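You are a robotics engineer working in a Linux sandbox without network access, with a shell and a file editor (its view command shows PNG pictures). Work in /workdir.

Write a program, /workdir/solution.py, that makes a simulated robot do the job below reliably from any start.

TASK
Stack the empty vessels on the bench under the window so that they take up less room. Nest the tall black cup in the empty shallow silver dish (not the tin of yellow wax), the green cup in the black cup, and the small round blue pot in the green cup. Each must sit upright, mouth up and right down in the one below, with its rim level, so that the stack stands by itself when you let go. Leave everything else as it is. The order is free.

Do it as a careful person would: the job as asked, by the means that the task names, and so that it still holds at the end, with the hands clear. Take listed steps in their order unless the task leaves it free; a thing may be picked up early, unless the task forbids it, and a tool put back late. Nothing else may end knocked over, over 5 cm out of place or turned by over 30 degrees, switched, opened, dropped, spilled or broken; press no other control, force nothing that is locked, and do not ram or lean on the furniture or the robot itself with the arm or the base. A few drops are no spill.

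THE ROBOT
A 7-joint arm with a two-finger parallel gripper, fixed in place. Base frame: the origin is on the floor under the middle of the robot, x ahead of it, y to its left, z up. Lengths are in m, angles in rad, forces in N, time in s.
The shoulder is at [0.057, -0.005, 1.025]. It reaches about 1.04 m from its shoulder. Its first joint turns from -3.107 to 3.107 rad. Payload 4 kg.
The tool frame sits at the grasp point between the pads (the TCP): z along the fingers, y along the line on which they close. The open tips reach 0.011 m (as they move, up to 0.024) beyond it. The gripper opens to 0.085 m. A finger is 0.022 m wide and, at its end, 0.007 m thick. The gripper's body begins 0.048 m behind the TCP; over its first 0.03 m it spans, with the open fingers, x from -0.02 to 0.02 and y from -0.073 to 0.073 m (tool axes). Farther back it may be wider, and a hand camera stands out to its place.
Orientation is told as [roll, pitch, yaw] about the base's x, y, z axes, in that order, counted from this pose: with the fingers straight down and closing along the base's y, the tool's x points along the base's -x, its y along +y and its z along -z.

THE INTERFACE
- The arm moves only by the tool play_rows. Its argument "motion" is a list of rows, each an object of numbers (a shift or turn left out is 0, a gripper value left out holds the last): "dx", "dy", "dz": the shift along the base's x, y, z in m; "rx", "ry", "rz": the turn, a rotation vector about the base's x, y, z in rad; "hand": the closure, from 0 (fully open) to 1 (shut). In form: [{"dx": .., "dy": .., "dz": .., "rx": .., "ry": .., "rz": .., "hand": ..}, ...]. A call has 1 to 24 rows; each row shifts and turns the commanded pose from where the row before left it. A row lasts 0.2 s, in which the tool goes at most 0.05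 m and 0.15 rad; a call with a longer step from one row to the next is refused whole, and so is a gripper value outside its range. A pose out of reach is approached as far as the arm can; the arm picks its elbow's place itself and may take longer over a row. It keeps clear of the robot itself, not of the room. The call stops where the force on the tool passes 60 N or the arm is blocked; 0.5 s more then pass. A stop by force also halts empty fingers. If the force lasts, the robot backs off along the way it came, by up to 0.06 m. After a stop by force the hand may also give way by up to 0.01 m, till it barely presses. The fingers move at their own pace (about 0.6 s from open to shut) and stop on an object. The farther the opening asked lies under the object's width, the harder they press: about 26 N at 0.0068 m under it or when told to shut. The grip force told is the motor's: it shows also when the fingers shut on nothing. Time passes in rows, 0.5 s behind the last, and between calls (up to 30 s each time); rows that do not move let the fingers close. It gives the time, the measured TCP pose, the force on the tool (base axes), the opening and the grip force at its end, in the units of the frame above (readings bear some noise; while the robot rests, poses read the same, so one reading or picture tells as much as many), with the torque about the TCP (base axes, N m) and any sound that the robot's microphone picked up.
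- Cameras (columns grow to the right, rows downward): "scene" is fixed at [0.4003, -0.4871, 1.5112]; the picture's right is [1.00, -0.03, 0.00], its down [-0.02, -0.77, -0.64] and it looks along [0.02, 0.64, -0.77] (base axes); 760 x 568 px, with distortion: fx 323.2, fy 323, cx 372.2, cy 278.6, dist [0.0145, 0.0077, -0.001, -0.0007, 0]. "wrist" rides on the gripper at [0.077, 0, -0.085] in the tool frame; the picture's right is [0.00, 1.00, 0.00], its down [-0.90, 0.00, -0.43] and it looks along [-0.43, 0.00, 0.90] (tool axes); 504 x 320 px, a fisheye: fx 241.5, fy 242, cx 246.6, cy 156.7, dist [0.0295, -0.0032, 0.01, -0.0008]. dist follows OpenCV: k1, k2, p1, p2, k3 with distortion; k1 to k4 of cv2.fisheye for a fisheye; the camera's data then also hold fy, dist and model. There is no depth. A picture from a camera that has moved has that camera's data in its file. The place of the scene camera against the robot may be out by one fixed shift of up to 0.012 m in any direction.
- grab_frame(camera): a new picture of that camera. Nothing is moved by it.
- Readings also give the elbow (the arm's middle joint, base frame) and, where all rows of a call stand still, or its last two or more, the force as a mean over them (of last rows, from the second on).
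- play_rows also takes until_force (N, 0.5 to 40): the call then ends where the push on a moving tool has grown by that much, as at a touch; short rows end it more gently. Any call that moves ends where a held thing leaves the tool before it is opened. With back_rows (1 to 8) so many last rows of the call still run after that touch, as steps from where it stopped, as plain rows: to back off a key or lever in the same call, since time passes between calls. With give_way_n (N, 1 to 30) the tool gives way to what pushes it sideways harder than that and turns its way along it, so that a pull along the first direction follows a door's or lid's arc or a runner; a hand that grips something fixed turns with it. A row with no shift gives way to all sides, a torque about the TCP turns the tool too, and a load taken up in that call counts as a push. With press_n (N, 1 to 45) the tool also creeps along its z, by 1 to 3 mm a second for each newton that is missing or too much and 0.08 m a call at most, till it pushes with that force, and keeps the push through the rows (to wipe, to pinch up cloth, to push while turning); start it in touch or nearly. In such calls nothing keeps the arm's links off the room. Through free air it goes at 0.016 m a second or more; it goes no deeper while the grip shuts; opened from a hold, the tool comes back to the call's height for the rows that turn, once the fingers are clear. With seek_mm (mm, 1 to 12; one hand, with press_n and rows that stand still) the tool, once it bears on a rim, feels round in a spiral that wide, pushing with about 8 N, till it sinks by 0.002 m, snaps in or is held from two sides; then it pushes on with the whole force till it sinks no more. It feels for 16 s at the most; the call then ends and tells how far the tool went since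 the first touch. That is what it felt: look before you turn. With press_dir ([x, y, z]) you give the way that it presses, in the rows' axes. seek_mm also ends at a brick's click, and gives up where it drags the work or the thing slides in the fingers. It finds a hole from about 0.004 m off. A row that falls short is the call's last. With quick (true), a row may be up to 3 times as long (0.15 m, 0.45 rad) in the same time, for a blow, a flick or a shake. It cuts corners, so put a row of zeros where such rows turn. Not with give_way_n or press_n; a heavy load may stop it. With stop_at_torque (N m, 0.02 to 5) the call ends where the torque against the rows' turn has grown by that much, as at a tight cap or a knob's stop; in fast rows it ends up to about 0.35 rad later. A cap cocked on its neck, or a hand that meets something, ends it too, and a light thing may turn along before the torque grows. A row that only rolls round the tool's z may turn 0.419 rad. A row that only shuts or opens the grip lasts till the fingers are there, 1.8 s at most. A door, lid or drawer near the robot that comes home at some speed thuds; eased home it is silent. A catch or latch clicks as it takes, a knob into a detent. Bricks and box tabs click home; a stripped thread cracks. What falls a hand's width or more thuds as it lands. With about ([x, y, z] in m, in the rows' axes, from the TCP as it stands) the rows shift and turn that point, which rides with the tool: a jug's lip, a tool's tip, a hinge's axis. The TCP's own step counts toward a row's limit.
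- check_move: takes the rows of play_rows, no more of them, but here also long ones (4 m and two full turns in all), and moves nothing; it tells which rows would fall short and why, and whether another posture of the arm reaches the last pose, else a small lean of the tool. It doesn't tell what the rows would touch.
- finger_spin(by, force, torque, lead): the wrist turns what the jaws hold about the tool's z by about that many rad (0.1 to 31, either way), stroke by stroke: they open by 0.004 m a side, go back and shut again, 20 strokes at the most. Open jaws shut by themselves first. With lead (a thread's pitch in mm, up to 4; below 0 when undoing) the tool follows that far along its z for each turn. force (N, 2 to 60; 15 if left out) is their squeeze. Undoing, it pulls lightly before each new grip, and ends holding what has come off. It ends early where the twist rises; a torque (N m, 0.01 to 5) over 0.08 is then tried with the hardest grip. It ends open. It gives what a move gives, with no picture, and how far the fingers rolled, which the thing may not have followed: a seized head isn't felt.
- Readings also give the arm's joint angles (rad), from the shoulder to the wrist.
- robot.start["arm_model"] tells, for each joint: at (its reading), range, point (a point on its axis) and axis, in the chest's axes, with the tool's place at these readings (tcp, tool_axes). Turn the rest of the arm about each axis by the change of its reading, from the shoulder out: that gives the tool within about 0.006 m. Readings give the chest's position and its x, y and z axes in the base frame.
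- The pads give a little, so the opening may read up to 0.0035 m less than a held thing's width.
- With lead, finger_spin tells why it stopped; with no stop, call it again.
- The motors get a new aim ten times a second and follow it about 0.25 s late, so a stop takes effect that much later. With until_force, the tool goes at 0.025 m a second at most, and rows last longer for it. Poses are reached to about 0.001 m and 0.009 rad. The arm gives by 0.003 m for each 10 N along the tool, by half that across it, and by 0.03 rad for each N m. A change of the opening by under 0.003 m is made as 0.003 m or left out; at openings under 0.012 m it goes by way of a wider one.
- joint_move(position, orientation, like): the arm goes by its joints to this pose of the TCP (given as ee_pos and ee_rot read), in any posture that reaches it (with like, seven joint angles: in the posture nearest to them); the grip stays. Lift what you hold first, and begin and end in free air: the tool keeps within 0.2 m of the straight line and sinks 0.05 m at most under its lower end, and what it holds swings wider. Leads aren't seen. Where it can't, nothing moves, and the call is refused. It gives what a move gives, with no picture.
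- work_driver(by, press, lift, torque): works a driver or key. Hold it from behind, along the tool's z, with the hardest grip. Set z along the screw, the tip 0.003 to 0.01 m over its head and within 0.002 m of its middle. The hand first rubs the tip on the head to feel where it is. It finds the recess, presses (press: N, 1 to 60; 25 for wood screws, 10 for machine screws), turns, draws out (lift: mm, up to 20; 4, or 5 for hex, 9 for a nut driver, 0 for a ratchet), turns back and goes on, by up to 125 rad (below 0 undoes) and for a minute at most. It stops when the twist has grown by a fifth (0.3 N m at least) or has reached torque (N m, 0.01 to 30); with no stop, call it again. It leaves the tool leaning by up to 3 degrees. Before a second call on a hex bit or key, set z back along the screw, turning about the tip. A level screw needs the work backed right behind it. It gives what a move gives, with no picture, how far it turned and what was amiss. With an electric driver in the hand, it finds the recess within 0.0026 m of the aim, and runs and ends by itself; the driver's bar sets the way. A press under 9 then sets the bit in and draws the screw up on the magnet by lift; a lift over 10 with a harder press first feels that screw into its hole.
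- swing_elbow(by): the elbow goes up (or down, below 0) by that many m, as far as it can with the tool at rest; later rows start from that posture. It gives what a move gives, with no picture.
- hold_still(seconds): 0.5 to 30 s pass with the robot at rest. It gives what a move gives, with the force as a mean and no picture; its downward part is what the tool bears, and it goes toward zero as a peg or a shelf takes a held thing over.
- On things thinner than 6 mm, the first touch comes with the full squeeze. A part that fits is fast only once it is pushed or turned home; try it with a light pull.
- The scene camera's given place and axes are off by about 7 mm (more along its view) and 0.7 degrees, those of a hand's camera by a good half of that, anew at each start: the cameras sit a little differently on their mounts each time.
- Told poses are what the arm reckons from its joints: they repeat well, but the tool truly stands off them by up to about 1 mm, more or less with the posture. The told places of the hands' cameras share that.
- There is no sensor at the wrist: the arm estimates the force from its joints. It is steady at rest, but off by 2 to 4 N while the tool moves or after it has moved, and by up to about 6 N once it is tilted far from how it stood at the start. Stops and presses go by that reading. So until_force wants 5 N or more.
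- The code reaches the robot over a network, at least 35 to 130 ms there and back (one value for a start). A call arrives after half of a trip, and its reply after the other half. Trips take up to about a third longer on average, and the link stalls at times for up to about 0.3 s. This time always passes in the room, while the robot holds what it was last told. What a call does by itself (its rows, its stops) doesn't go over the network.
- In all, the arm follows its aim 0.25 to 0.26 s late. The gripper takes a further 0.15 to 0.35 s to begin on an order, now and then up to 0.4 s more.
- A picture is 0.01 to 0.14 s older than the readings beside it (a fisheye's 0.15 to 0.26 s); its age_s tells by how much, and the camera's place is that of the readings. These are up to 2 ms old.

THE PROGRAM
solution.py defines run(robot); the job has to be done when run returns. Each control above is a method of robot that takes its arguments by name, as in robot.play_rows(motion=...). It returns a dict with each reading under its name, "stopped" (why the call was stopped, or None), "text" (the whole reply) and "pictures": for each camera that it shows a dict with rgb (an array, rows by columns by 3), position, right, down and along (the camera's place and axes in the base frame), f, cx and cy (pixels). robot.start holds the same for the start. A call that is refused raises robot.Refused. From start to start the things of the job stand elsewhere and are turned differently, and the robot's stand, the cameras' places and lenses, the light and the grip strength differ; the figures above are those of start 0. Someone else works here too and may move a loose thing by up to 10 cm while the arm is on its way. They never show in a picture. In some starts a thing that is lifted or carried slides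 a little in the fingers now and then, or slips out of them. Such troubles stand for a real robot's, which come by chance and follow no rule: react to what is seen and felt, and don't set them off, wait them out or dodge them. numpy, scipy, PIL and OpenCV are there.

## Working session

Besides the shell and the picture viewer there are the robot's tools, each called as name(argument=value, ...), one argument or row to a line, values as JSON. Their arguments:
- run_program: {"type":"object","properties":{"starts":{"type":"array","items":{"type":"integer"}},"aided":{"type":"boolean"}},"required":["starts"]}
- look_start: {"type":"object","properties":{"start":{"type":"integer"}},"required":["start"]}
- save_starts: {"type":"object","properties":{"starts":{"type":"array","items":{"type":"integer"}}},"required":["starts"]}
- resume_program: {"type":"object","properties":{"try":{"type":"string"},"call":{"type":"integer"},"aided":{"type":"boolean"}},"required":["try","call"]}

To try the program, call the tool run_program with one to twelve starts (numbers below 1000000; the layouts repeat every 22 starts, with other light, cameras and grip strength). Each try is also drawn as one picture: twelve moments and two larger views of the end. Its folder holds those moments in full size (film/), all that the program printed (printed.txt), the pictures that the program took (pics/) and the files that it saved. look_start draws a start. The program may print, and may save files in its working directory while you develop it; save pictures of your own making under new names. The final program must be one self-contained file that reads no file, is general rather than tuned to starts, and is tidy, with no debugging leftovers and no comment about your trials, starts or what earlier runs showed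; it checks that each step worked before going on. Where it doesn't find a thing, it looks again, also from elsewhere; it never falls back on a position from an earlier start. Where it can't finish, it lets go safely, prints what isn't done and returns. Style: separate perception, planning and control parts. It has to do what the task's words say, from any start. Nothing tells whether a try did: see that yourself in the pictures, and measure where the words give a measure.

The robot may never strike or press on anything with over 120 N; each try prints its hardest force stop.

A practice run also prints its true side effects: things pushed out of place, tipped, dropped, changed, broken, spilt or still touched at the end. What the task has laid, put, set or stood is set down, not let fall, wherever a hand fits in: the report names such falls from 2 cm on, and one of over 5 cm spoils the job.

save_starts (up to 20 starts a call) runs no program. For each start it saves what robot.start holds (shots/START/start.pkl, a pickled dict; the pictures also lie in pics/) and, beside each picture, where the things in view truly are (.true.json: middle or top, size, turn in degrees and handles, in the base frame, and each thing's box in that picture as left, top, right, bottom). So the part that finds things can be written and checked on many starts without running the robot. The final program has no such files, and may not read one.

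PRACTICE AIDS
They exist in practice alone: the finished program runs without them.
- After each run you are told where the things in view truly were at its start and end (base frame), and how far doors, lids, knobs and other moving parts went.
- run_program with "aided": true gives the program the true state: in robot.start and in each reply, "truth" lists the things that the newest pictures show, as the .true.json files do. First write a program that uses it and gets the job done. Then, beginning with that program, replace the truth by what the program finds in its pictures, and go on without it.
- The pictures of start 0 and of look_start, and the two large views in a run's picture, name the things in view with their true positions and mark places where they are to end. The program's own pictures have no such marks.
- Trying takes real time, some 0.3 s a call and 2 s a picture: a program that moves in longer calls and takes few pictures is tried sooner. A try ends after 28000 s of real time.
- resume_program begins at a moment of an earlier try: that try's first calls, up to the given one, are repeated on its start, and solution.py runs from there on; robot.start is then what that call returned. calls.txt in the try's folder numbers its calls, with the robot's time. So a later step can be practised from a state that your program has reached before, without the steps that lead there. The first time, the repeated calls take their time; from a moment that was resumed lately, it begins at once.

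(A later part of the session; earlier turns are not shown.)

```bash
cd /workdir && wc -l dev/main.py && cat dev/main.py | sed -n 1,480p
```

```text
947 dev/main.py
"""Nest the black cup in the silver dish, the green cup in the black cup and the blue pot in the green cup.

Each vessel is found by its round rim and its colour, pinched by the wall, lowered into the one below
until the arm feels it arrive, let go, and then looked at again to see that it sits there.
Lengths are in m and angles in rad, in the robot's base frame unless tool axes are named.
"""
import itertools
import math
from collections import namedtuple
from dataclasses import dataclass, replace

import cv2
import numpy as np
from scipy import ndimage
from scipy.optimize import minimize
from scipy.signal import fftconvolve
from scipy.spatial.transform import Rotation

UP = np.array([0.0, 0.0, 1.0])
SHOULDER = np.array([0.057, -0.005, 1.025])
BENCH_Z = 0.9
FINGER_TIP = 0.024      # how far the nearly shut fingers reach beyond the TCP


@dataclass(frozen=True)
class Vessel:
    label: str
    colour: str
    height: float
    radius: float           # outside, at the rim
    wall: float
    taper: float = 0.0      # the radius lost for each m below the rim
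    bite: float = 0.0       # how far below the rim the finger tips take the wall
    seat: float = 0.0       # its rim's height over the rim below when it is right down
    play: float = 0.0       # how much higher than that the fingers may have to let it go
    aside: float = 0.0      # how far off the middle it goes in, to leave room for the outer finger
    release: float = 0.015  # the opening that lets it go
    lugs: bool = False      # two screw lugs face each other inside the rim
    twist: float = 0.0      # the turn that frees it where it hangs up in the one below, neither being quite round

    @property
    def standing(self):
        """The height of the rim while the vessel stands on the bench."""
        return BENCH_Z + self.height

    @property
    def foot_radius(self):
        return self.radius - self.taper * self.height

    @property
    def lying(self):
        """The height of its middle while the vessel lies on its side."""
        return BENCH_Z + (self.radius + self.foot_radius) / 2


DISH = Vessel("silver dish", "silver", 0.036, 0.0542, 0.001)
BLACK = Vessel("black cup", "black", 0.110, 0.055, 0.003, taper=0.085, bite=0.020, seat=0.078, play=0.008)
GREEN = Vessel("green cup", "green", 0.090, 0.052, 0.003, taper=0.1, bite=0.015, seat=0.001, play=0.020,
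               twist=0.2)
BLUE = Vessel("blue pot", "blue", 0.045, 0.033, 0.003, bite=0.012, seat=-0.041, play=0.022,
              aside=0.005, release=0.010, lugs=True)
VESSELS = (DISH, BLACK, GREEN, BLUE)    # from the bottom of the stack to its top


def heading(angle):
    return np.stack([np.cos(angle), np.sin(angle), np.zeros_like(angle)], -1)


def bearing(point):
    """The direction of a point as seen from the shoulder."""
    return math.atan2(point[1] - SHOULDER[1], point[0] - SHOULDER[0])


def apart(a, b):
    """The level distance between points."""
    return np.linalg.norm(np.asarray(a)[..., :2] - np.asarray(b)[..., :2], axis=-1)


def at_height(points, z):
    points = np.asarray(points)[..., :2]
    return np.concatenate([points, np.full(points.shape[:-1] + (1,), z)], -1)


def ramp(value, zero, one):
    return np.clip((value - zero) / (one - zero), 0.0, 1.0)


# ------------------------------------------------------------------------------------------ perception

CELL = 0.002                                    # of the level maps on which rims are searched
AREA = ((-0.15, -0.75), (0.95, 0.85))           # the corners of what the arm can reach
SPOKES = heading(np.linspace(0, 2 * math.pi, 120, endpoint=False))
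PROFILE_STEP = 0.00025
PROFILE = np.arange(-48, 49) * PROFILE_STEP     # offsets across a rim

Fit = namedtuple("Fit", "centre tilt")
Lying = namedtuple("Lying", "score middle direction")   # the direction is from the foot to the mouth


class View:
    """A picture with its camera: tells the colour at points of the room, and which of them it shows."""

    def __init__(self, picture, hand=None, height_error=0.0):
        self.rgb = cv2.GaussianBlur(np.asarray(picture["rgb"], np.float32), (0, 0), 0.7)
        self.origin = np.array(picture["position"], float) - height_error * UP
        u, _, v = np.linalg.svd(np.array([picture[k] for k in ("right", "down", "along")], float))
        self.axes = u @ v
        self.focal = np.array([picture["f"], picture.get("fy", picture["f"])])
        self.middle = np.array([picture["cx"], picture["cy"]])
        self.dist = np.array(picture.get("dist", [0.0] * 5), float)
        self.fisheye = picture.get("model") == "fisheye"
        self.hand = hand    # (TCP, tool axes, opening) if the fingers are in the picture
        self.held = None    # (vessel, rim centre) if they hold one

    def sample(self, points):
        pixels, shown = self._project(points)
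        rows, columns = self.rgb.shape[:2]
        shown &= (pixels > 1).all(-1) & (pixels < [columns - 2, rows - 2]).all(-1)
        if self.hand:
            shown &= ~self._behind_fingers(points - self.origin)
        if self.held:
            shown &= ~self._behind_held(points - self.origin)
        return cv2.remap(self.rgb, pixels.astype(np.float32), None, cv2.INTER_LINEAR), shown

    def _project(self, points):
        x, y, z = np.moveaxis((points - self.origin) @ self.axes.T, -1, 0)
        across = np.hypot(x, y) + 1e-9
        angle, k = np.arctan2(across, z), self.dist
        if self.fisheye:
            gain = angle * np.polyval([k[3], k[2], k[1], k[0], 1], angle ** 2) / across
            u, v = x * gain, y * gain
        else:
            a, b = x / np.maximum(z, 1e-3), y / np.maximum(z, 1e-3)
            square = a * a + b * b
            gain = np.polyval([k[4], k[1], k[0], 1], square)
            u = a * gain + 2 * k[2] * a * b + k[3] * (square + 2 * a * a)
            v = b * gain + 2 * k[3] * a * b + k[2] * (square + 2 * b * b)
        return np.stack([u, v], -1) * self.focal + self.middle, angle < 1.08

    def _behind_fingers(self, rays):
        """Tests the rays against the outline of the fingers and their links, on the plane of their sides."""
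        tcp, axes, opening = self.hand
        eye, rays = (self.origin - tcp) @ axes, rays @ axes
        length = (0.011 - eye[0]) / np.minimum(rays[..., 0], -1e-6)
        y = np.abs(eye[1] + length * rays[..., 1]) - opening / 2
        z = eye[2] + length * rays[..., 2]
        fingers = (z < 0.029) & (y > -0.006) & (y < 0.020)
        links = (z < -0.014) & (y < 0.027 - 0.6 * z)
        return fingers | links

    def _behind_held(self, rays):
        vessel, rim = self.held
        hidden = np.zeros(rays.shape[:-1], bool)
        for depth in np.linspace(0, vessel.height, 6):
            crossing = self.origin + rays * (rim[2] - depth - self.origin[2]) / rays[..., 2:]
            hidden |= apart(crossing, rim) < vessel.radius - vessel.taper * depth + 0.003
        return hidden


def likeness(image, colour, pale=0.0):
    """How well each pixel has the named colour, from 0 to 1; with pale up to 1, also where sunlight bleaches it."""
    r, g, b = np.moveaxis(image, -1, 0)
    level = image.max(-1) + 20
    if colour == "red":
        return ramp((r - g) / level, 0.1, 0.18) * ramp((g - b) / np.maximum(r - g, 1), 0.6, 0.35)
    green = ramp((g - np.maximum(r, b)) / level + 0.06 * pale, 0.04, 0.12)
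    if colour == "green":
        return green
    blue = ramp((b - g) / level + 0.05 * pale, 0.08, 0.18) * ramp((b - r) / level + 0.05 * pale, 0.2, 0.35)
    if colour == "blue":
        return blue
    plain, warmth = (1 - green) * (1 - blue), (r - b) / level
    if colour == "black":
        return plain * ramp(level - 30 * pale, 130, 85) * ramp(warmth + 0.1 * pale, 0.4, 0.25)
    return plain * ramp(level, 75, 105) * ramp(warmth, 0.14, 0.06)


def level_grid(low, high, cell=CELL):
    return np.stack(np.meshgrid(np.arange(low[0], high[0], cell), np.arange(low[1], high[1], cell)), -1)


def rim_map(view, vessel, grid, z, least_shown=0.8, by_colour=True):
    """Scores each cell, up to 1, as the centre of the vessel's rim at the height z.

    The score is the share of the rim along which edges run with it, lowered where the mouth has another
    colour and where less than least_shown of the rim is in view.
    """
    image, shown = view.sample(at_height(grid, z))
    shown = ndimage.binary_erosion(shown).astype(np.float32)
    gx, gy = (cv2.Sobel(image, cv2.CV_32F, *order, scale=1 / 8) for order in ((1, 0), (0, 1)))
    xx, yy, xy = (cv2.GaussianBlur(g.mean(-1) * shown, (0, 0), 0.7) for g in (gx * gx, gy * gy, gx * gy))
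    weight = shown / (xx + yy + 4.0)

    size = int(vessel.radius / CELL) + 4
    x, y = np.meshgrid(*[np.arange(-size, size + 1) * CELL] * 2)
    radius, angle = np.hypot(x, y), np.arctan2(y, x)
    ring = np.exp(-0.5 * ((radius - vessel.radius + vessel.wall / 2) / 0.0015) ** 2)
    ring /= ring.sum()
    score = (fftconvolve((xx - yy) * weight, ring * np.cos(2 * angle), "same")
             + fftconvolve(2 * xy * weight, ring * np.sin(2 * angle), "same"))
    score /= np.maximum(fftconvolve(shown, ring, "same"), least_shown)
    if by_colour:
        mouth = (radius < 0.9 * vessel.radius).astype(np.float32)
        coloured = fftconvolve(likeness(image, vessel.colour) * shown, mouth, "same")
        score *= ramp(coloured / np.maximum(fftconvolve(shown, mouth, "same"), 10), 0.1, 0.6)
    return score


def peak(scores, grid, z):
    cell = np.unravel_index(np.argmax(scores), scores.shape)
    return float(scores[cell]), at_height(grid[cell], z)


def spot_rim(view, vessel, near, within, **options):
    """The best (score, centre) for a rim at the height of a point and within a distance of it."""
    margin = within + vessel.radius + 0.012
    grid = level_grid(near[:2] - margin, near[:2] + margin)
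    scores = rim_map(view, vessel, grid, near[2], **options)
    return peak(np.where(apart(grid, near) <= within, scores, -1.0), grid, near[2])


def fit_rim(view, vessel, centre, unknowns=3):
    """Fits the rim to the edges in the picture.

    Two unknowns are x and y, three add the height and five the tilt.
    """
    centre, slope = np.array(centre, float), np.zeros(2)
    spokes, half_wall = np.arange(len(SPOKES)), round(vessel.wall / 2 / PROFILE_STEP)
    span = 4 if unknowns <= 3 else 2
    trials = np.array(list(itertools.product(range(-span, span + 1), repeat=unknowns)))
    for step in (0.0012, 0.0008, 0.0004, 0.0002):
        points = centre + (vessel.radius - vessel.wall / 2) * SPOKES
        points[:, 2] += vessel.radius * SPOKES[:, :2] @ slope
        image, shown = view.sample(points[:, None] + PROFILE[:, None] * SPOKES[:, None])
        edges = np.linalg.norm(np.gradient(image, axis=1), axis=-1) * shown
        if vessel is GREEN:     # once nested, its rim lies right beside the black one
            edges *= 0.1 + 0.9 * np.roll(likeness(image, vessel.colour), 5, 1)
        edges = np.sqrt(edges / (edges.max(1, keepdims=True) + 0.5))
        edges = ndimage.gaussian_filter1d(edges, max(step / PROFILE_STEP / 2, 1), axis=1)

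        # The rim's inner edge is the clearer one on the camera's side, its outer edge on the far side.
        rays = points - view.origin
        facing = ((SPOKES - vessel.taper * UP) * rays).sum(1, keepdims=True) < 0
        inner, outer = np.roll(edges, half_wall, 1), np.roll(edges, -half_wall, 1)
        match = np.where(facing, inner + 0.6 * outer, outer + 0.6 * inner)

        # How far each unknown moves the rim along each spoke; height changes along the line of sight.
        sight = (centre - view.origin) / (centre - view.origin)[2]
        rise = 2 * (rays * SPOKES).sum(1) / -rays[:, 2]
        x, y = SPOKES[:, 0], SPOKES[:, 1]
        effects = np.stack([x, y, rise + 2 * SPOKES @ sight, rise * x, rise * y])[:unknowns]
        index = np.clip((step * trials @ effects - PROFILE[0]) / PROFILE_STEP, 0, len(PROFILE) - 1.01)
        whole, part = index.astype(int), index % 1
        scores = (match[spokes, whole] * (1 - part) + match[spokes, whole + 1] * part).sum(1)
        change = np.zeros(5)
        change[:unknowns] = step * trials[np.argmax(scores)]
        centre += at_height(change, 0.0) + 2 * change[2] * sight
        slope += 2 * change[3:] / vessel.radius
    return Fit(centre, math.atan(np.linalg.norm(slope)))


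def lug_direction(view, vessel, centre):
    """The direction of the line through the two white lugs inside a rim."""
    radii = vessel.radius - np.linspace(0.0045, 0.0085, 9)
    image, shown = view.sample(centre + radii[:, None] * SPOKES[:, None])
    white = image.min(-1).mean(1)
    spots = (white - ndimage.grey_opening(white, 9, mode="wrap")) * shown.all(1)
    x, y, _ = SPOKES[np.argmax(spots.reshape(2, -1).sum(0))]
    return math.atan2(y, x)


def outline_on_side(vessel, middle, direction, eye):
    """Points round both ends of a vessel that lies on its side, cast from the eye onto the level of its middle."""
    along, across = heading(direction), heading(direction + math.pi / 2)
    axis, normal = along + vessel.taper * UP, UP - vessel.taper * along
    circle = SPOKES[::5, :1] * across + SPOKES[::5, 1:2] * normal
    rays = middle - eye + np.vstack([vessel.height / 2 * axis + vessel.radius * circle,
                                     -vessel.height / 2 * axis + vessel.foot_radius * circle])
    return (eye + rays * (middle[2] - eye[2]) / rays[:, 2:])[:, :2]


def fit_outline(view, vessel, cells):
    """Fits the outline of the lying vessel to a patch of cells; the score is the share that both have in common."""
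    patch = cv2.convexHull(cells.astype(np.float32))

    def misfit(place):
        points = outline_on_side(vessel, at_height(place, vessel.lying), 10 * place[2], view.origin)
        outline = cv2.convexHull(points.astype(np.float32))
        shared = cv2.intersectConvexConvex(1000 * patch, 1000 * outline)[0] / 1e6
        return 1 - shared / (cv2.contourArea(patch) + cv2.contourArea(outline) - shared)

    simplex = np.vstack([np.zeros(3), np.diag([0.005, 0.005, 0.02])])
    guesses = [np.append(cells.mean(0), direction / 10) for direction in np.arange(8) * math.pi / 4]
    fit = min((minimize(misfit, guess, method="Nelder-Mead", options={"initial_simplex": guess + simplex})
               for guess in guesses), key=lambda result: result.fun)
    return Lying(1 - fit.fun, at_height(fit.x, vessel.lying), 10 * fit.x[2])


def spot_lying(views, vessel, near, within):
    """The patch of the vessel's colour near a point that best has its outline as it lies on its side."""
    grid, fits = level_grid(near - within, near + within), [Lying(0.0, None, None)]
    for view, pale in itertools.product(views, (0.0, 0.5, 1.0)):
        image, shown = view.sample(at_height(grid, vessel.lying))
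        coloured = (likeness(image, vessel.colour, pale) > 0.4) & shown
        labels, _ = ndimage.label(ndimage.binary_opening(coloured, iterations=3))
        sizes = np.bincount(labels.ravel()) * CELL ** 2 / (2 * vessel.radius * vessel.height)
        fits += [fit_outline(view, vessel, grid[labels == i]) for i in np.flatnonzero((sizes > 0.7) & (sizes < 2.5))]
    return max(fits, key=lambda fit: fit.score)


class MixerMap:
    """Where the mixer's red base plate lies. Its column, paddle, head and handle all stand over it."""

    CELL, PLATE_Z, INSET = 0.01, BENCH_Z + 0.02, 0.045

    def __init__(self):
        self.grid = level_grid(*AREA, self.CELL)
        self.red, self.seen = np.zeros((2,) + self.grid.shape[:2])
        self.outside = np.ones(self.grid.shape[:2])

    def add(self, view):
        image, shown = view.sample(at_height(self.grid, self.PLATE_Z))
        self.red += likeness(image, "red") * shown
        self.seen += shown
        red = ndimage.binary_opening(self.red > 0.3 * self.seen, np.ones((4, 4)))
        labels, count = ndimage.label(red)
        plate = np.zeros(red.shape, np.uint8)
        for label in range(1, count + 1):
            cells = np.argwhere(labels == label)[:, ::-1]
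            if len(cells) * self.CELL ** 2 > 0.008:
                cv2.fillConvexPoly(plate, cv2.convexHull(cells.astype(np.int32)), 1)
        if plate.any():
            self.outside = self.CELL * (ndimage.distance_transform_edt(1 - plate)
                                        - ndimage.distance_transform_edt(plate))

    def distance(self, points):
        """The level distance of points from the mixer's tall parts."""
        cells = (points[:, :2] - AREA[0]) / self.CELL
        return ndimage.map_coordinates(self.outside, cells.T[::-1], order=1, mode="nearest") + self.INSET


# -------------------------------------------------------------------------------------------- planning

FINGERS_DOWN = np.diag([-1.0, 1.0, -1.0])
RING, RING_Z = 0.31, 1.22       # the arc round the shoulder, clear of the bench's things, for looking round
BEARINGS = (-0.9, 1.5)          # that arc's ends
CLUTTER_Z = BENCH_Z + 0.02      # the top of the flat things that lie about
WRIST_REACH = 0.72              # from the shoulder to the last of the hand's spheres
WRIST_ANGLES = np.linspace(-2.8, -0.5, 24)      # of the last joint; they keep the camera away from the mixer
SAFE_SIDE = -1.2                # a vessel that slips falls towards the fingers: this way, from straight out,
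                                # lies the free bench rather than its edge or the stack
HAND_SPHERES = np.array([       # x, y, z in tool axes, and radius: fingers, links, body, cameras, wrist
    (0, 0.022, 0.008, 0.015), (0, -0.022, 0.008, 0.015), (0, 0.04, -0.04, 0.03), (0, -0.04, -0.04, 0.03),
    (0, 0, -0.09, 0.05), (0.077, 0, -0.095, 0.03), (0.06, 0, -0.2, 0.05), (0, 0, -0.305, 0.05)])


@dataclass(frozen=True)
class Pose:
    """The tool pointing down, turned by yaw, and leaning about its x as a tapered wall does."""
    position: np.ndarray
    yaw: float
    lean: float = 0.0

    @property
    def axes(self):
        return Rotation.from_euler("xyz", [-self.lean, 0, self.yaw]).as_matrix() @ FINGERS_DOWN

    def at_height(self, z):
        return replace(self, position=at_height(self.position, z))

    def shifted(self, shift):
        return replace(self, position=self.position + shift)

    def turned(self, angle, about):
        """Turned about the upright line through a point."""
        lever = Rotation.from_rotvec(angle * UP).apply(self.position - about)
        return replace(self, position=about + lever, yaw=self.yaw + angle)


@dataclass(frozen=True)
class Grip:
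    """The tool's yaw, and which of the two walls on the fingers' line they take: +1 or -1 along the tool's y."""
    yaw: float
    wall: int

    @property
    def side(self):
        """The direction from the vessel's middle to the fingers."""
        return self.wall * heading(self.yaw + math.pi / 2)


def yaw_for(point, wrist_angle):
    return bearing(point) + wrist_angle + math.pi


def ring_pose(direction, z=RING_Z, wrist_angle=-math.pi / 2):
    position = at_height(SHOULDER, z) + RING * heading(direction)
    return Pose(position, yaw_for(position, wrist_angle))


def pinch_pose(vessel, rim, grip):
    """The pose with one finger on either side of the wall of a vessel whose rim's centre is given."""
    pose = Pose(rim, grip.yaw, grip.wall * vessel.taper)
    radius = vessel.radius - vessel.wall - vessel.taper * vessel.bite
    return pose.shifted(radius * grip.side - vessel.bite * UP - FINGER_TIP * pose.axes[:, 2])


def look_pose(vessel, rim, grip):
    """A pose over the pinch from which the hand's camera shows the whole rim."""
    return pinch_pose(vessel, rim, grip).at_height(max(rim[2] + 0.11, BENCH_Z + 0.18))


def crowding(pose, mixer, others):
    """Grows as the hand and forearm come too near to the mixer, to the other vessels or to full stretch."""
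    centres = pose.position + HAND_SPHERES[:, :3] @ pose.axes.T
    stretch = max(np.linalg.norm(centres[-1] - SHOULDER) - WRIST_REACH, 0)
    forearm = centres[-1] - np.outer([0.08, 0.16], heading(bearing(centres[-1])))
    centres, radii = np.vstack([centres, forearm]), np.append(HAND_SPHERES[:, 3], [0.05, 0.05])
    lacking = [0.05 + radii - mixer.distance(centres)]
    for vessel, rim in others.items():
        gap = np.hypot(np.maximum(apart(centres, rim) - vessel.radius, 0), np.maximum(centres[:, 2] - rim[2], 0))
        lacking.append(0.02 + radii - gap)
    return float(np.sum((np.maximum(lacking, 0) / 0.01) ** 2) + (stretch / 0.003) ** 2)


def best_grip(vessel, rim, wall, mixer, others, lugs=None):
    """The (cost, grip) with most room for the hand there, the fingers off the lugs and on the safe side."""
    others = {v: r for v, r in others.items() if apart(r, rim) > 0.04}
    options = []
    for wrist_angle in WRIST_ANGLES:
        grip = Grip(yaw_for(rim, wrist_angle), wall)
        cost = (crowding(pinch_pose(vessel, rim, grip), mixer, others)
                + crowding(look_pose(vessel, rim + 0.01 * UP, grip), mixer, {})
                + 2 - 2 * grip.side @ heading(bearing(rim) + SAFE_SIDE))
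        if lugs is not None and abs(grip.side @ heading(lugs)) > math.cos(0.85):
            cost += 100
        options.append((cost, grip))
    return min(options, key=lambda option: option[0])


def swing(start, goal, tuck):
    """Poses along a swing round the shoulder, drawn in by tuck on the way."""
    ends = [(apart(p.position, SHOULDER), bearing(p.position), p.position[2], p.yaw, p.lean) for p in (start, goal)]
    poses = []
    for share in np.linspace(0, 1, 30):
        reach, direction, z, yaw, lean = np.array(ends).T @ [1 - share, share]
        reach = max(reach - tuck * math.sin(math.pi * share) ** 0.6, min(reach, RING - 0.02))
        poses.append(Pose(at_height(SHOULDER, z) + reach * heading(direction), yaw, lean))
    return poses


def clear_height(pose, others, load):
    """The lowest height of the TCP at which the hand and its load pass over what is below or near them."""
    parts = [(sphere[:3], sphere[3], sphere[3]) for sphere in HAND_SPHERES]
    if load:
        vessel, hold = load
        parts.append((hold, vessel.radius, vessel.height))
    heights = []
    for place, radius, hang in parts:
        offset = pose.axes @ place
        tops = [rim[2] for v, rim in others.items() if apart(pose.position + offset, rim) < radius + v.radius + 0.04]
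        heights.append(max([CLUTTER_Z, *tops]) + 0.02 + hang - offset[2])
    return max(heights)


def route(start, goal, mixer, others, load=None):
    """The shortest way round the mixer, no higher than it has to be, so that nothing can fall far.

    The load is the held vessel with the centre of its rim in tool axes.
    """
    def lengths(poses):
        positions = np.array([p.position for p in poses])
        return np.append(0, np.cumsum(apart(positions[1:], positions[:-1])))

    def cost(poses):
        return np.mean([crowding(p, mixer, {}) for p in poses]) + 5 * lengths(poses)[-1]

    way = min((swing(start, goal, tuck) for tuck in np.arange(0, 0.2, 0.015)), key=cost)
    lowest = min(start.position[2], goal.position[2])
    needs = np.array([max(clear_height(p, others, load), lowest) for p in way])
```

```bash
cd /workdir && sed -n 481,1000p dev/main.py
```

```text
    needs[[0, -1]] = np.maximum(needs[[0, -1]], [start.position[2], goal.position[2]])
    along = lengths(way)
    heights = (needs - 2.5 * np.abs(along[:, None] - along)).max(1)
    return [p.at_height(z) for p, z in zip(way, heights)] + [goal]


def overhead_pose(point):
    """A pose from which the hand's camera looks down on a point, past the fingers."""
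    yaw = yaw_for(point, -math.pi / 2)
    return Pose(at_height(point, BENCH_Z + 0.2) + 0.06 * heading(yaw), yaw)


def over_foot(vessel, lying):
    """The pose in which the parted finger tips straddle a lying vessel beside its foot, and its lowest edge."""
    along = heading(lying.direction)
    pivot = at_height(lying.middle - (vessel.height / 2 - vessel.taper * vessel.foot_radius) * along, BENCH_Z)
    wrist_angle = (lying.direction - bearing(pivot) + 3.0) % math.pi - 3.0
    return Pose(pivot + 0.006 * along + (2 * vessel.foot_radius + 0.02) * UP, yaw_for(pivot, wrist_angle)), pivot


def tipping_arc(pose, pivot, along):
    """Poses that bear on a lying vessel, roll it over the lowest edge of its foot till it stands, and draw away."""
    corner = 0.011 * along - 0.023 * UP     # where the finger tips touch the vessel, from the TCP
    lever, axis = pose.position + corner - pivot, np.cross(along, UP)
    arc = [pivot + 0.965 * Rotation.from_rotvec(angle * axis).apply(lever) - corner for angle in np.arange(10) / 10]
    return [replace(pose, position=p) for p in (*arc, arc[-1] - 0.05 * along)]


# --------------------------------------------------------------------------------------------- control

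OPENING = 0.03          # wide enough to straddle a wall, narrow enough to enter the pot
CLEAR, SURE, LIKELY = 0.75, 0.6, 0.33   # rim scores
LYING = 0.88                            # outline score
ROUNDS = 20


class Setback(Exception):
    """A step went wrong in a way that trying it again may mend."""


class Stuck(Exception):
    """The job can't go on."""


class Arm:
    """Moves the tool through poses and keeps the newest reading."""

    def __init__(self, robot):
        self.robot, self.reading = robot, robot.start

    @property
    def position(self):
        return np.array(self.reading["ee_pos"], float)

    @property
    def axes(self):
        return Rotation.from_euler("xyz", self.reading["ee_rot"]).as_matrix() @ FINGERS_DOWN

    @property
    def opening(self):
        return self.reading["finger_gap"]

    @property
    def wrist_angle(self):
        return self.reading["joint angles"][6]

    @property
    def pose(self):
        """The present pose, with the yaw counted on as the last joint has turned."""
        roll, _, yaw = self.reading["ee_rot"]
        expected = yaw_for(self.position, self.wrist_angle)
        return Pose(self.position, expected + math.remainder(yaw - expected, 2 * math.pi), -roll)

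    @property
    def pinching(self):
        return 0.0012 < self.opening < 0.013

    def follow(self, poses, step=0.035, opening=None, **guards):
        """Goes through the poses at an even pace; gives why it was stopped, or None."""
        knots = np.array([[*p.position, p.yaw, p.lean] for p in [self.pose, *poses]])
        changes = np.diff(knots, axis=0)
        effort = np.maximum(np.linalg.norm(changes[:, :3], axis=1) / step,
                            np.linalg.norm(changes[:, 3:], axis=1) / 0.125)
        progress = np.append(0, np.cumsum(effort + 1e-9))
        position, axes, rows = self.position, self.axes, []
        for mark in np.linspace(0, progress[-1], math.ceil(progress[-1]) + 1)[1:]:
            knot = np.array([np.interp(mark, progress, column) for column in knots.T])
            pose = Pose(knot[:3], *knot[3:])
            turn = Rotation.from_matrix(pose.axes @ axes.T).as_rotvec()
            turn *= min(1.0, 0.149 / (np.linalg.norm(turn) + 1e-9))
            row = dict(zip(("dx", "dy", "dz", "rx", "ry", "rz"), map(float, [*(pose.position - position), *turn])))
            rows.append(row if opening is None else {**row, "hand": 1 - opening / 0.085})
            position, axes = pose.position, Rotation.from_rotvec(turn).as_matrix() @ axes
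        for first in range(0, len(rows), 24):
            self.reading = self.robot.play_rows(motion=rows[first:first + 24], **guards)
            if self.reading["stopped"]:
                break
        return self.reading["stopped"]

    def move(self, poses, **options):
        """Goes through free air."""
        stopped = self.follow(poses, **options)
        if stopped:
            raise Setback(stopped)

    def feel(self, pose):
        """Goes slowly towards a pose; tells whether something was touched on the way."""
        return self.follow([pose], step=0.008, until_force=6) is not None

    def grip(self, opening):
        self.reading = self.robot.play_rows(motion=[{"hand": 1 - opening / 0.085}])
        if abs(self.opening - opening) > (0.013 if opening == 0 else 0.004):
            self.wait(0.6)

    def wait(self, seconds):
        self.reading = self.robot.hold_still(seconds=seconds)

    def picture(self, camera):
        return self.robot.grab_frame(camera=camera)["pictures"][camera]


class Job:
    """Looks, picks, places and checks, and keeps what is known of the bench."""

    def __init__(self, robot):
        self.arm = Arm(robot)
        self.mixer = MixerMap()
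        self.stack = [DISH]         # what is nested so far, from the bottom
        self.rims = {}              # vessel: the centre of its rim, as last seen
        self.measured = {}          # vessel: the close picture that gave its rim, while that still holds
        self.misses = []            # (vessel, place) where a close look did not find it
        self.height_errors = []     # how much too high the hand's camera has seen standing rims
        self.held = None            # the vessel in the fingers
        self.hold = None            # the centre of its rim, in tool axes
        self.taken_at = None        # the pose in which it was pinched
        self.wall = None            # which wall was pinched

    # Looking

    @property
    def height_error(self):
        return float(np.median(self.height_errors)) if self.height_errors else 0.0

    @property
    def held_rim(self):
        return self.arm.position + self.arm.axes @ self.hold

    def view(self):
        arm = self.arm
        return View(arm.picture("wrist"), (arm.position, arm.axes, arm.opening), self.height_error)

    def heights(self, vessel):
        """The heights at which the vessel's rim may be: where it was last seen or left, or on the bench."""
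        last = self.rims[vessel][2] if vessel in self.rims else vessel.standing
        return [last, vessel.standing] if last > vessel.standing + 0.008 else [last]

    def survey(self, wanted):
        """Finds vessels roughly: where the fixed camera suggests, or else along the whole bench."""
        grid = level_grid(*AREA)
        scene = View(self.arm.picture("scene"))
        hints, directions = {}, []
        for vessel in wanted:
            for z in self.heights(vessel):
                scores = rim_map(scene, vessel, grid, z) * self.worth_a_look(vessel, grid)
                hints[vessel, z] = ndimage.maximum_filter(scores, round(0.07 / CELL))
                directions.append(bearing(peak(scores, grid, z)[1]))
        for first, last in (np.clip([min(directions), max(directions) + 0.1], *BEARINGS), BEARINGS):
            views = self.sweep(first, last)
            self.rims.update(found := self.rims_in(views, hints, grid, CLEAR))
            missing = [vessel for vessel in wanted if vessel not in found]
            if not missing:
                return
        faint = self.rims_in(views, hints, grid, 0.45)
        for vessel in missing:
            if vessel in self.rims and self.stand_up(vessel, views):
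                continue
            if vessel not in faint:
                raise Stuck(f"can't find the {vessel.label}")
            self.rims[vessel] = faint[vessel]

    def sweep(self, first, last):
        """Takes pictures along the ring between two bearings, and maps the mixer from them."""
        arm, views = self.arm, []
        self.travel(ring_pose(first, arm.position[2], arm.wrist_angle))
        for direction in np.linspace(first, last, math.ceil((last - first) / 0.36) + 1):
            self.travel(ring_pose(direction))
            views.append(self.view())
            self.mixer.add(views[-1])
        return views

    def rims_in(self, views, hints, grid, least):
        """The best rim that the pictures show for each vessel; the fixed camera's hints weigh in."""
        best = {}
        for view, ((vessel, z), hint) in itertools.product(views, hints.items()):
            scores = rim_map(view, vessel, grid, z) * self.worth_a_look(vessel, grid)
            rating, rim = peak(np.where(scores > least, scores + 0.4 * hint, 0), grid, z)
            if rating > best.get(vessel, (0,))[0]:
                best[vessel] = rating, rim
        return {vessel: rim for vessel, (_, rim) in best.items()}

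    def worth_a_look(self, vessel, grid):
        cells = (apart(grid, SHOULDER) > 0.22) & (apart(grid, SHOULDER) < 0.85)
        for missed, place in self.misses:
            if missed is vessel:
                cells &= apart(grid, place) > 0.04
        return cells

    def glance(self, vessel):
        """Looks for the vessel round where it was; gives the rim's score and keeps what was seen."""
        view, expected = self.view(), self.rims[vessel]
        sightings = [spot_rim(view, vessel, at_height(expected, z), 0.13) for z in self.heights(vessel)]
        score, rough = sightings[0]
        if score < SURE or apart(rough, expected) > 0.025:
            score, rough = max(sightings, key=lambda sighting: sighting[0])
        if score >= SURE:
            rim = fit_rim(view, vessel, rough, unknowns=2 if vessel is DISH else 3).centre
            if rough[2] == vessel.standing and rim[2] < vessel.standing + 0.012:
                if vessel in (BLACK, GREEN):    # their rims tell their distance best
                    self.height_errors.append(self.height_error + rim[2] - vessel.standing)
                rim[2] = vessel.standing
            self.rims[vessel], self.measured[vessel] = rim, view
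        elif score >= LIKELY:
            self.rims[vessel] = rough
        return score

    def inspect(self, vessel):
        """Measures the vessel from above; follows it if it was moved, and searches anew if it is gone."""
        for _ in range(4):
            for _ in range(4):
                expected = self.rims[vessel]
                self.travel(look_pose(vessel, expected, self.choose_grip(vessel)))
                score = self.glance(vessel)
                if apart(self.rims[vessel], expected) < 0.02:
                    break
            if score >= SURE:
                return
            self.misses.append((vessel, self.rims[vessel]))
            self.survey([vessel])
        raise Stuck(f"can't make out the {vessel.label}")

    def check_hold(self):
        """Measures how the held vessel hangs; gives the picture, in which it then masks what lies behind."""
        vessel, view = self.held, self.view()
        if not self.arm.pinching:
            raise Setback(f"the {vessel.label} slipped out")
        score, rim = spot_rim(view, vessel, self.held_rim, 0.014, least_shown=0.4, by_colour=False)
        rim = fit_rim(view, vessel, rim).centre
        if score < LIKELY or fit_rim(view, vessel, rim, unknowns=5).tilt > 0.18:
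            raise Setback(f"the {vessel.label} hangs askew")
        self.hold = (rim - self.arm.position) @ self.arm.axes
        view.held = (vessel, rim)
        return view

    def sits_in(self, vessel, target):
        """Whether the vessel, whose level rim was just measured, stands right down in the target."""
        view, rim = self.measured[vessel], self.rims[vessel]
        proud = rim[2] - self.rims[target][2] - vessel.seat
        if apart(rim, self.rims[target]) > 0.01 + vessel.aside or not -0.012 < proud < vessel.play:
            return False
        if target is not DISH:
            return True
        view.held = (vessel, rim)   # the dish's floor is too thin to tell by height: its rim must show round the foot
        return spot_rim(view, DISH, at_height(rim, DISH.standing), 0.01, least_shown=0.25, by_colour=False)[0] >= LIKELY

    # Moving

    def others(self, vessel):
        return {v: rim for v, rim in self.rims.items() if v is not vessel}

    def choose_grip(self, vessel, lugs=None):
        """The best grip where the vessel stands, on a wall that also suits the stack if it has yet to go there."""
        def option(wall):
            cost, grip = best_grip(vessel, self.rims[vessel], wall, self.mixer, self.others(vessel), lugs)
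            if vessel not in self.stack:
                cost += self.grip_over_stack(vessel, wall)[0]
            return cost, grip
        return min(option(1), option(-1), key=lambda entry: entry[0])[1]

    def grip_over_stack(self, vessel, wall):
        return best_grip(vessel, self.rims[self.stack[-1]] + vessel.seat * UP, wall, self.mixer, self.others(vessel))

    def travel(self, goal):
        load = (self.held, self.hold) if self.held else None
        way = route(self.arm.pose, goal, self.mixer, self.others(self.held), load)
        self.arm.move(way, step=0.028 if load else 0.04, opening=None if load else OPENING)

    def pick(self, vessel):
        """Pinches the vessel's wall and lifts it a little."""
        arm, rim = self.arm, self.rims[vessel]
        grip = self.choose_grip(vessel, lug_direction(self.measured[vessel], vessel, rim) if vessel.lugs else None)
        pinch = pinch_pose(vessel, rim, grip)
        arm.move([look_pose(vessel, rim, grip), pinch.shifted(-0.05 * pinch.axes[:, 2])])
        if self.glance(vessel) < SURE or apart(self.rims[vessel], rim) > 0.012:
            raise Setback(f"the {vessel.label} was moved")
        pinch = pinch_pose(vessel, self.rims[vessel], grip)
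        arm.move([pinch.shifted(-(vessel.bite + 0.012) * pinch.axes[:, 2])])
        if arm.feel(pinch) and arm.position[2] > pinch.position[2] + 0.003:
            raise Setback(f"the fingers met the rim of the {vessel.label}")
        arm.grip(0.0)
        if not arm.pinching:
            raise Setback(f"the fingers missed the {vessel.label}")
        self.held, self.taken_at, self.wall = vessel, pinch, grip.wall
        self.hold = (self.rims[vessel] - arm.position) @ arm.axes
        arm.move([pinch.shifted(0.02 * UP)], step=0.012)
        self.check_hold()
        if FINGER_TIP - self.hold[2] < 0.005:
            raise Setback(f"the {vessel.label} slid to the finger tips")

    def holding_pose(self, rim, grip):
        """The pose that brings the held vessel's rim there, upright."""
        pose = Pose(rim, grip.yaw, grip.wall * self.held.taper)
        return pose.shifted(-pose.axes @ self.hold)

    def line_up(self, target):
        """Brings the held vessel just over the target's mouth; gives the pose that seats it."""
        vessel, expected = self.held, self.rims[target]
        _, grip = self.grip_over_stack(vessel, self.wall)
        self.travel(self.holding_pose(expected + (vessel.height + 0.022) * UP, grip))
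        view = self.check_hold()
        score, rim = spot_rim(view, target, expected, 0.012, least_shown=0.3, by_colour=False)
        if score < SURE:
            raise Setback(f"the {target.label} is not where it was")
        rim = fit_rim(view, target, rim, unknowns=2).centre
        self.rims[target] = (rim + expected) / 2 if apart(rim, expected) < 0.005 else rim
        return self.holding_pose(self.rims[target] + vessel.seat * UP - vessel.aside * grip.side, grip)

    def place(self, target):
        """Lowers the held vessel into the target until it bears, and lets go."""
        arm, vessel = self.arm, self.held
        for _ in range(3):
            seated = self.line_up(target)
            above = seated.at_height(arm.position[2])
            arm.move([above])
            touched = arm.feel(seated.shifted(-0.008 * UP))
            if not arm.pinching:
                raise Setback(f"the {vessel.label} slipped out")
            if touched and arm.position[2] - seated.position[2] < vessel.play:
                break
            arm.move([above], step=0.015)
        else:
            raise Setback(f"the {vessel.label} does not go into the {target.label}")
        if vessel.twist:
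            self.settle(self.rims[target])
        self.let_go(self.rims[target] + vessel.seat * UP)

    def settle(self, rim):
        """Twists the vessel down until the fingers, just over the rim below, no longer find its wall."""
        arm, vessel, pose = self.arm, self.held, self.arm.pose.shifted(0.004 * UP)
        for _ in range(3):
            arm.grip(vessel.release)
            arm.move([pose])
            arm.grip(0.0)
            if not arm.pinching:
                return
            pose = pose.turned(vessel.twist, rim)
            arm.move([arm.pose.shifted(0.003 * UP), pose.shifted(0.003 * UP)], step=0.003)

    def let_go(self, rim):
        """Opens the fingers a little and draws them out upwards; the vessel's rim is then expected there."""
        arm, vessel = self.arm, self.held
        arm.grip(vessel.release)
        self.held, self.rims[vessel] = None, rim
        arm.move([arm.pose.at_height(max(arm.position[2] + 0.03, rim[2] + 0.09))], step=0.02)

    def stand_up(self, vessel, views):
        """Rights the vessel if it lies on its side near where it was, by bearing on it and rolling it over its foot.

        Tells whether it was found so, with room for the hand.
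        """
        arm = self.arm
        lying = spot_lying(views, vessel, self.rims[vessel], 0.3)
        if lying.score < LYING or not 0.25 < apart(lying.middle, SHOULDER) < 0.72:
            return False
        self.travel(overhead_pose(lying.middle))
        view = self.view()
        upright, _ = spot_rim(view, vessel, at_height(lying.middle, vessel.standing), 0.04)
        lying = spot_lying([view], vessel, lying.middle, 0.15)
        if upright >= CLEAR or lying.score < LYING:
            return False
        along = heading(lying.direction)
        pose, pivot = over_foot(vessel, lying)
        if max(crowding(p, self.mixer, self.others(vessel)) for p in tipping_arc(pose, pivot, along)) > 40:
            return False
        self.rims[vessel] = at_height(pivot - vessel.foot_radius * along, vessel.standing)
        self.misses.clear()
        arm.move([pose.at_height(arm.position[2]), pose.shifted(0.015 * UP)])
        if arm.feel(pose.shifted(-0.01 * UP)):
            arm.move(tipping_arc(arm.pose, pivot, along), step=0.006)
        arm.move([arm.pose.at_height(BENCH_Z + 0.2)], step=0.02)
        return True

    def recover(self):
        """Ends with an empty hand above the bench; a vessel that is still held is set down where it stood."""
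        arm, vessel = self.arm, self.held
        if vessel is None:
            arm.grip(OPENING)
            arm.move([arm.pose.at_height(max(arm.position[2], BENCH_Z + 0.18))], step=0.02)
            return
        if arm.pinching:
            if apart(arm.position, self.taken_at.position) > 0.01:
                self.travel(self.taken_at.shifted(0.02 * UP))
            arm.feel(self.taken_at.shifted(-0.005 * UP))
        self.let_go(self.resting_place(vessel))
        self.measured.clear()
        arm.wait(1.0)

    def resting_place(self, vessel):
        """Where the rim comes to rest if the vessel leaves the fingers here: in the stack or on the bench."""
        rim, top = self.held_rim, self.rims[self.stack[-1]]
        return top + vessel.seat * UP if apart(rim, top) < 0.03 else at_height(rim, vessel.standing)

    # The job

    def check_stack(self):
        """Measures the top of the stack, which may have been moved as a whole or knocked apart."""
        *lower, top = self.stack
        self.inspect(top)
        before = dict(self.rims)
        self.rims.update({v: at_height(self.rims[top], self.rims[v][2]) for v in lower})
        if lower and not self.sits_in(top, lower[-1]):
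            self.stack, self.rims, self.measured = lower, before, {}

    def advance(self):
        """Takes the next step: counts the next vessel as nested if it is seen to be, and else puts it in."""
        target, vessel = self.stack[-1], VESSELS[len(self.stack)]
        if target not in self.measured:
            return self.check_stack()
        self.inspect(vessel)
        rim, below = self.rims[vessel], self.rims[target]
        if self.sits_in(vessel, target):
            self.stack.append(vessel)
        elif apart(rim, below) < 0.03 and rim[2] < below[2] + vessel.bite:
            raise Stuck(f"the {vessel.label} sits askew where the fingers can't take it again")
        else:
            self.pick(vessel)
            self.place(target)

    def do(self):
        for _ in range(ROUNDS):
            try:
                if len(self.rims) < len(VESSELS):
                    self.survey(VESSELS)
                self.advance()
            except Setback as setback:
                print(f"Trying again: {setback}.")
                self.recover()
            if len(self.stack) == len(VESSELS):
                return
        raise Stuck("too many setbacks")

    def withdraw(self):
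        self.recover()
        self.travel(ring_pose(bearing(self.arm.position), self.arm.position[2], self.arm.wrist_angle))


def run(robot):
    job = Job(robot)
    try:
        job.do()
    except (Stuck, Setback, robot.Refused) as trouble:
        print(f"Stopping: {trouble}.")
    try:
        job.withdraw()
    except (Setback, robot.Refused) as trouble:
        print(f"The hand could not withdraw: {trouble}.")
    for target, vessel in zip(VESSELS, VESSELS[1:]):
        print(f"{'Done' if vessel in job.stack else 'Not done'}: the {vessel.label} in the {target.label}.")
```

```bash
cd /workdir && echo ---exp4; cat dev/exp4.py; echo ---exp5; cat dev/exp5.py; echo ---wrap; cat dev/wrap.py; echo ---ev; cat dev/ev.sh; ls; ls runs 2>/dev/null | tail -20
```

```text
---exp4

_sl = spot_lying
def spot_lying(*a):
    r = _sl(*a)
    _EV.append(f"    lying {r.score:.2f} {None if r.middle is None else np.round(r.middle, 4)} {r.direction and round(math.degrees(r.direction) % 360)}")
    return r
def _run(robot):
    job = Job(robot); arm = job.arm
    job.survey(VESSELS)
    def tell(tag, v):
        arm.picture('scene'); arm.picture('wrist')
        t = [robot.truth[n] for n, w in _NM.items() if w is v][0]
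        print(tag, v.colour, t['centre'], t['tilt'], t['yaw'])
    for v, wa, wall in TRIALS:
        try:
            job.inspect(v)
            rim = job.rims[v]; grip = Grip(yaw_for(rim, wa), wall); pinch = pinch_pose(v, rim, grip)
            arm.move([look_pose(v, rim, grip), pinch.shifted(-0.05 * pinch.axes[:, 2])]); arm.feel(pinch); arm.grip(0)
            d = heading(grip.yaw); axis = np.cross(UP, d)
            about = at_height(rim + v.foot_radius * d, BENCH_Z) - arm.position
            rows = [dict(dz=0.004)] + [dict(rx=0.11 * axis[0], ry=0.11 * axis[1])] * 12
            arm.reading = robot.play_rows(motion=rows, about=list(map(float, about)))
            arm.grip(0.03); arm.wait(0.5)
            back = -0.03 * arm.axes[:, 2]
            arm.reading = robot.play_rows(motion=[dict(dx=back[0], dy=back[1], dz=back[2])] * 2 + [{}] * 3 + [dict(dz=0.03)] * 4 + [dict(rx=-0.11 * axis[0], ry=-0.11 * axis[1])] * 12)
            arm.wait(1.5); tell(f'laid {round(math.degrees(grip.yaw) % 360)}', v)
            job.rims[v] = job.rims[v] + 0.05 * d
            job.inspect(v); tell('after', v)
        except (Setback, Stuck) as e:
            print('trouble', e); job.recover(); tell('after', v)
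---exp5

def run(robot):
    arm = Arm(robot)
    def tell(tag):
        rep = robot.grab_frame(camera='wrist'); t = rep['truth']; t = t['things'] if isinstance(t, dict) else t
        x = [x for x in t if x['name'] == 'plaster cup'][0]; r = arm.reading
        print(tag, r['clock'], r['ee_pos'], r['wrist_force'], r['finger_gap'], (r['stopped'] or '')[:40], x['centre'], x['tilt'])
    lying = Lying(1, np.array([0.4404, -0.1799, 0.9475]), math.radians(251)); along = heading(lying.direction)
    pose, pivot = over_foot(GREEN, lying)
    arm.move([pose.shifted(0.015 * UP)]); arm.feel(pose.shifted(-0.01 * UP)); tell('touch')
    arc = tipping_arc(arm.pose, pivot, along)
    for k in (0, 2, 4, 6, 8, 10):
        arm.follow(arc[k:k + 2], step=0.006); tell(k)
    arm.move([arm.pose.at_height(1.1)]); tell('end')
---wrap


# ---- development logging
import pickle as _pk, time as _tm
_run = run
_EV = []
_NM = {'mixing cup': BLACK, 'hard oil dish': DISH, 'plaster cup': GREEN, 'back box': BLUE}
class _Spy:
    def __init__(s, r): s.r = r; s.start = r.start; s.Refused = r.Refused; s.truth = {}; s.last = r.start; s.pics = []; s.note(r.start)
    def note(s, rep):
        t = rep.get('truth') or []
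        for x in (t.get('things', []) if isinstance(t, dict) else t): s.truth[x['name']] = x
        if 'ee_pos' in rep: s.last = rep
        return rep
    def __getattr__(s, n):
        def f(**k):
            rep = s.note(getattr(s.r, n)(**k)); l = s.last
            if n == 'grab_frame':
                import sys
                fr = sys._getframe(1); names = []
                while fr: names.append(fr.f_code.co_name); fr = fr.f_back
                tag = [x for x in names if x not in ('picture', 'view', 'g', 'f')][:2]
                s.pics.append(dict(tag=' '.join(tag), cam=k['camera'], pic=rep['pictures'][k['camera']], p=np.array(l['ee_pos']), rot=l['ee_rot'], gap=l['finger_gap'], truth=dict(s.truth)))
                _EV.append(f"  pic {len(s.pics)-1} {tag}")
            else:
                _EV.append(f"  {n} t={l['clock']} p={l['ee_pos']} r={l['ee_rot']} gap={l['finger_gap']} gf={l['grasp_force']} F={l['wrist_force']} q={l['joint angles']} {(l['stopped'] or '')[:70]}")
            return rep
        return f
def _tr(v):
    for n, w in _NM.items():
        if w is v and n in _S.truth:
            t = _S.truth[n]; return np.array([*t['centre'][:2], t['centre'][2] + v.height / 2]), t['tilt']
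    return None, None
def _log(name):
    f0 = globals()[name]
    def g(view, v, *a, **k):
        r = f0(view, v, *a, **k); t, tilt = _tr(v)
        c = r[1] if name == 'spot_rim' else r[0]
        e = '' if t is None else f" err={np.round(1000 * (c - t), 1)} tilt={tilt}"
        _EV.append(f"    {name} {v.colour} {np.round(c, 4)} {(r[0] if name == 'spot_rim' else r[1]):.2f} {a[1:]}{k}{e}")
        return r
    globals()[name] = g
_log('spot_rim'); _log('fit_rim')
def _meth(name):
    f0 = getattr(Job, name)
    def g(self, *a, **k):
        global _J
        _J = self
        _EV.append(f"{name} {[x.colour for x in a if isinstance(x, Vessel)]} truth " + ' '.join(f"{v.colour}{np.round(_tr(v)[0], 3)}/{_tr(v)[1]}" for v in VESSELS if _tr(v)[0] is not None))
        r = f0(self, *a, **k)
        if name == 'survey': _EV.append('  -> ' + ' '.join(f"{v.colour}{np.round(x, 3)}" for v, x in self.rims.items()))
        return r
    setattr(Job, name, g)
for _n in ('survey', 'inspect', 'pick', 'place', 'let_go', 'recover', 'settle', 'stand_up'): _meth(_n)
def run(robot):
    global _S
    _S = _Spy(robot)
    try: _run(_S)
    finally:
        open('events.txt', 'w').write('\n'.join(_EV) + '\n')
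        _pk.dump(_S.pics, open('log.pkl', 'wb')); np.save('mixer.npy', _J.mixer.outside)
        print('t', _S.last['clock'], 'pics', len(_S.pics))
---ev
grep -v "^  pic" runs/$1/events.txt | sed 's/F=.*q=\[.*\]//; s/{.*}//; s/(0.[0-9]*,)//; s/  */ /g' | cut -c1-${2:-150}
dev
pics
runs
shots
solution.py
start0
012_start50
012_start51
012_start52
012_start53
012_start54
012_start55
013_start45
014_start45
015_start47
016_start2
016_start45
016_start47
016_start48
016_start50
016_start52
017_start2
018_start2
019_start49
020_start49
021_start49
```

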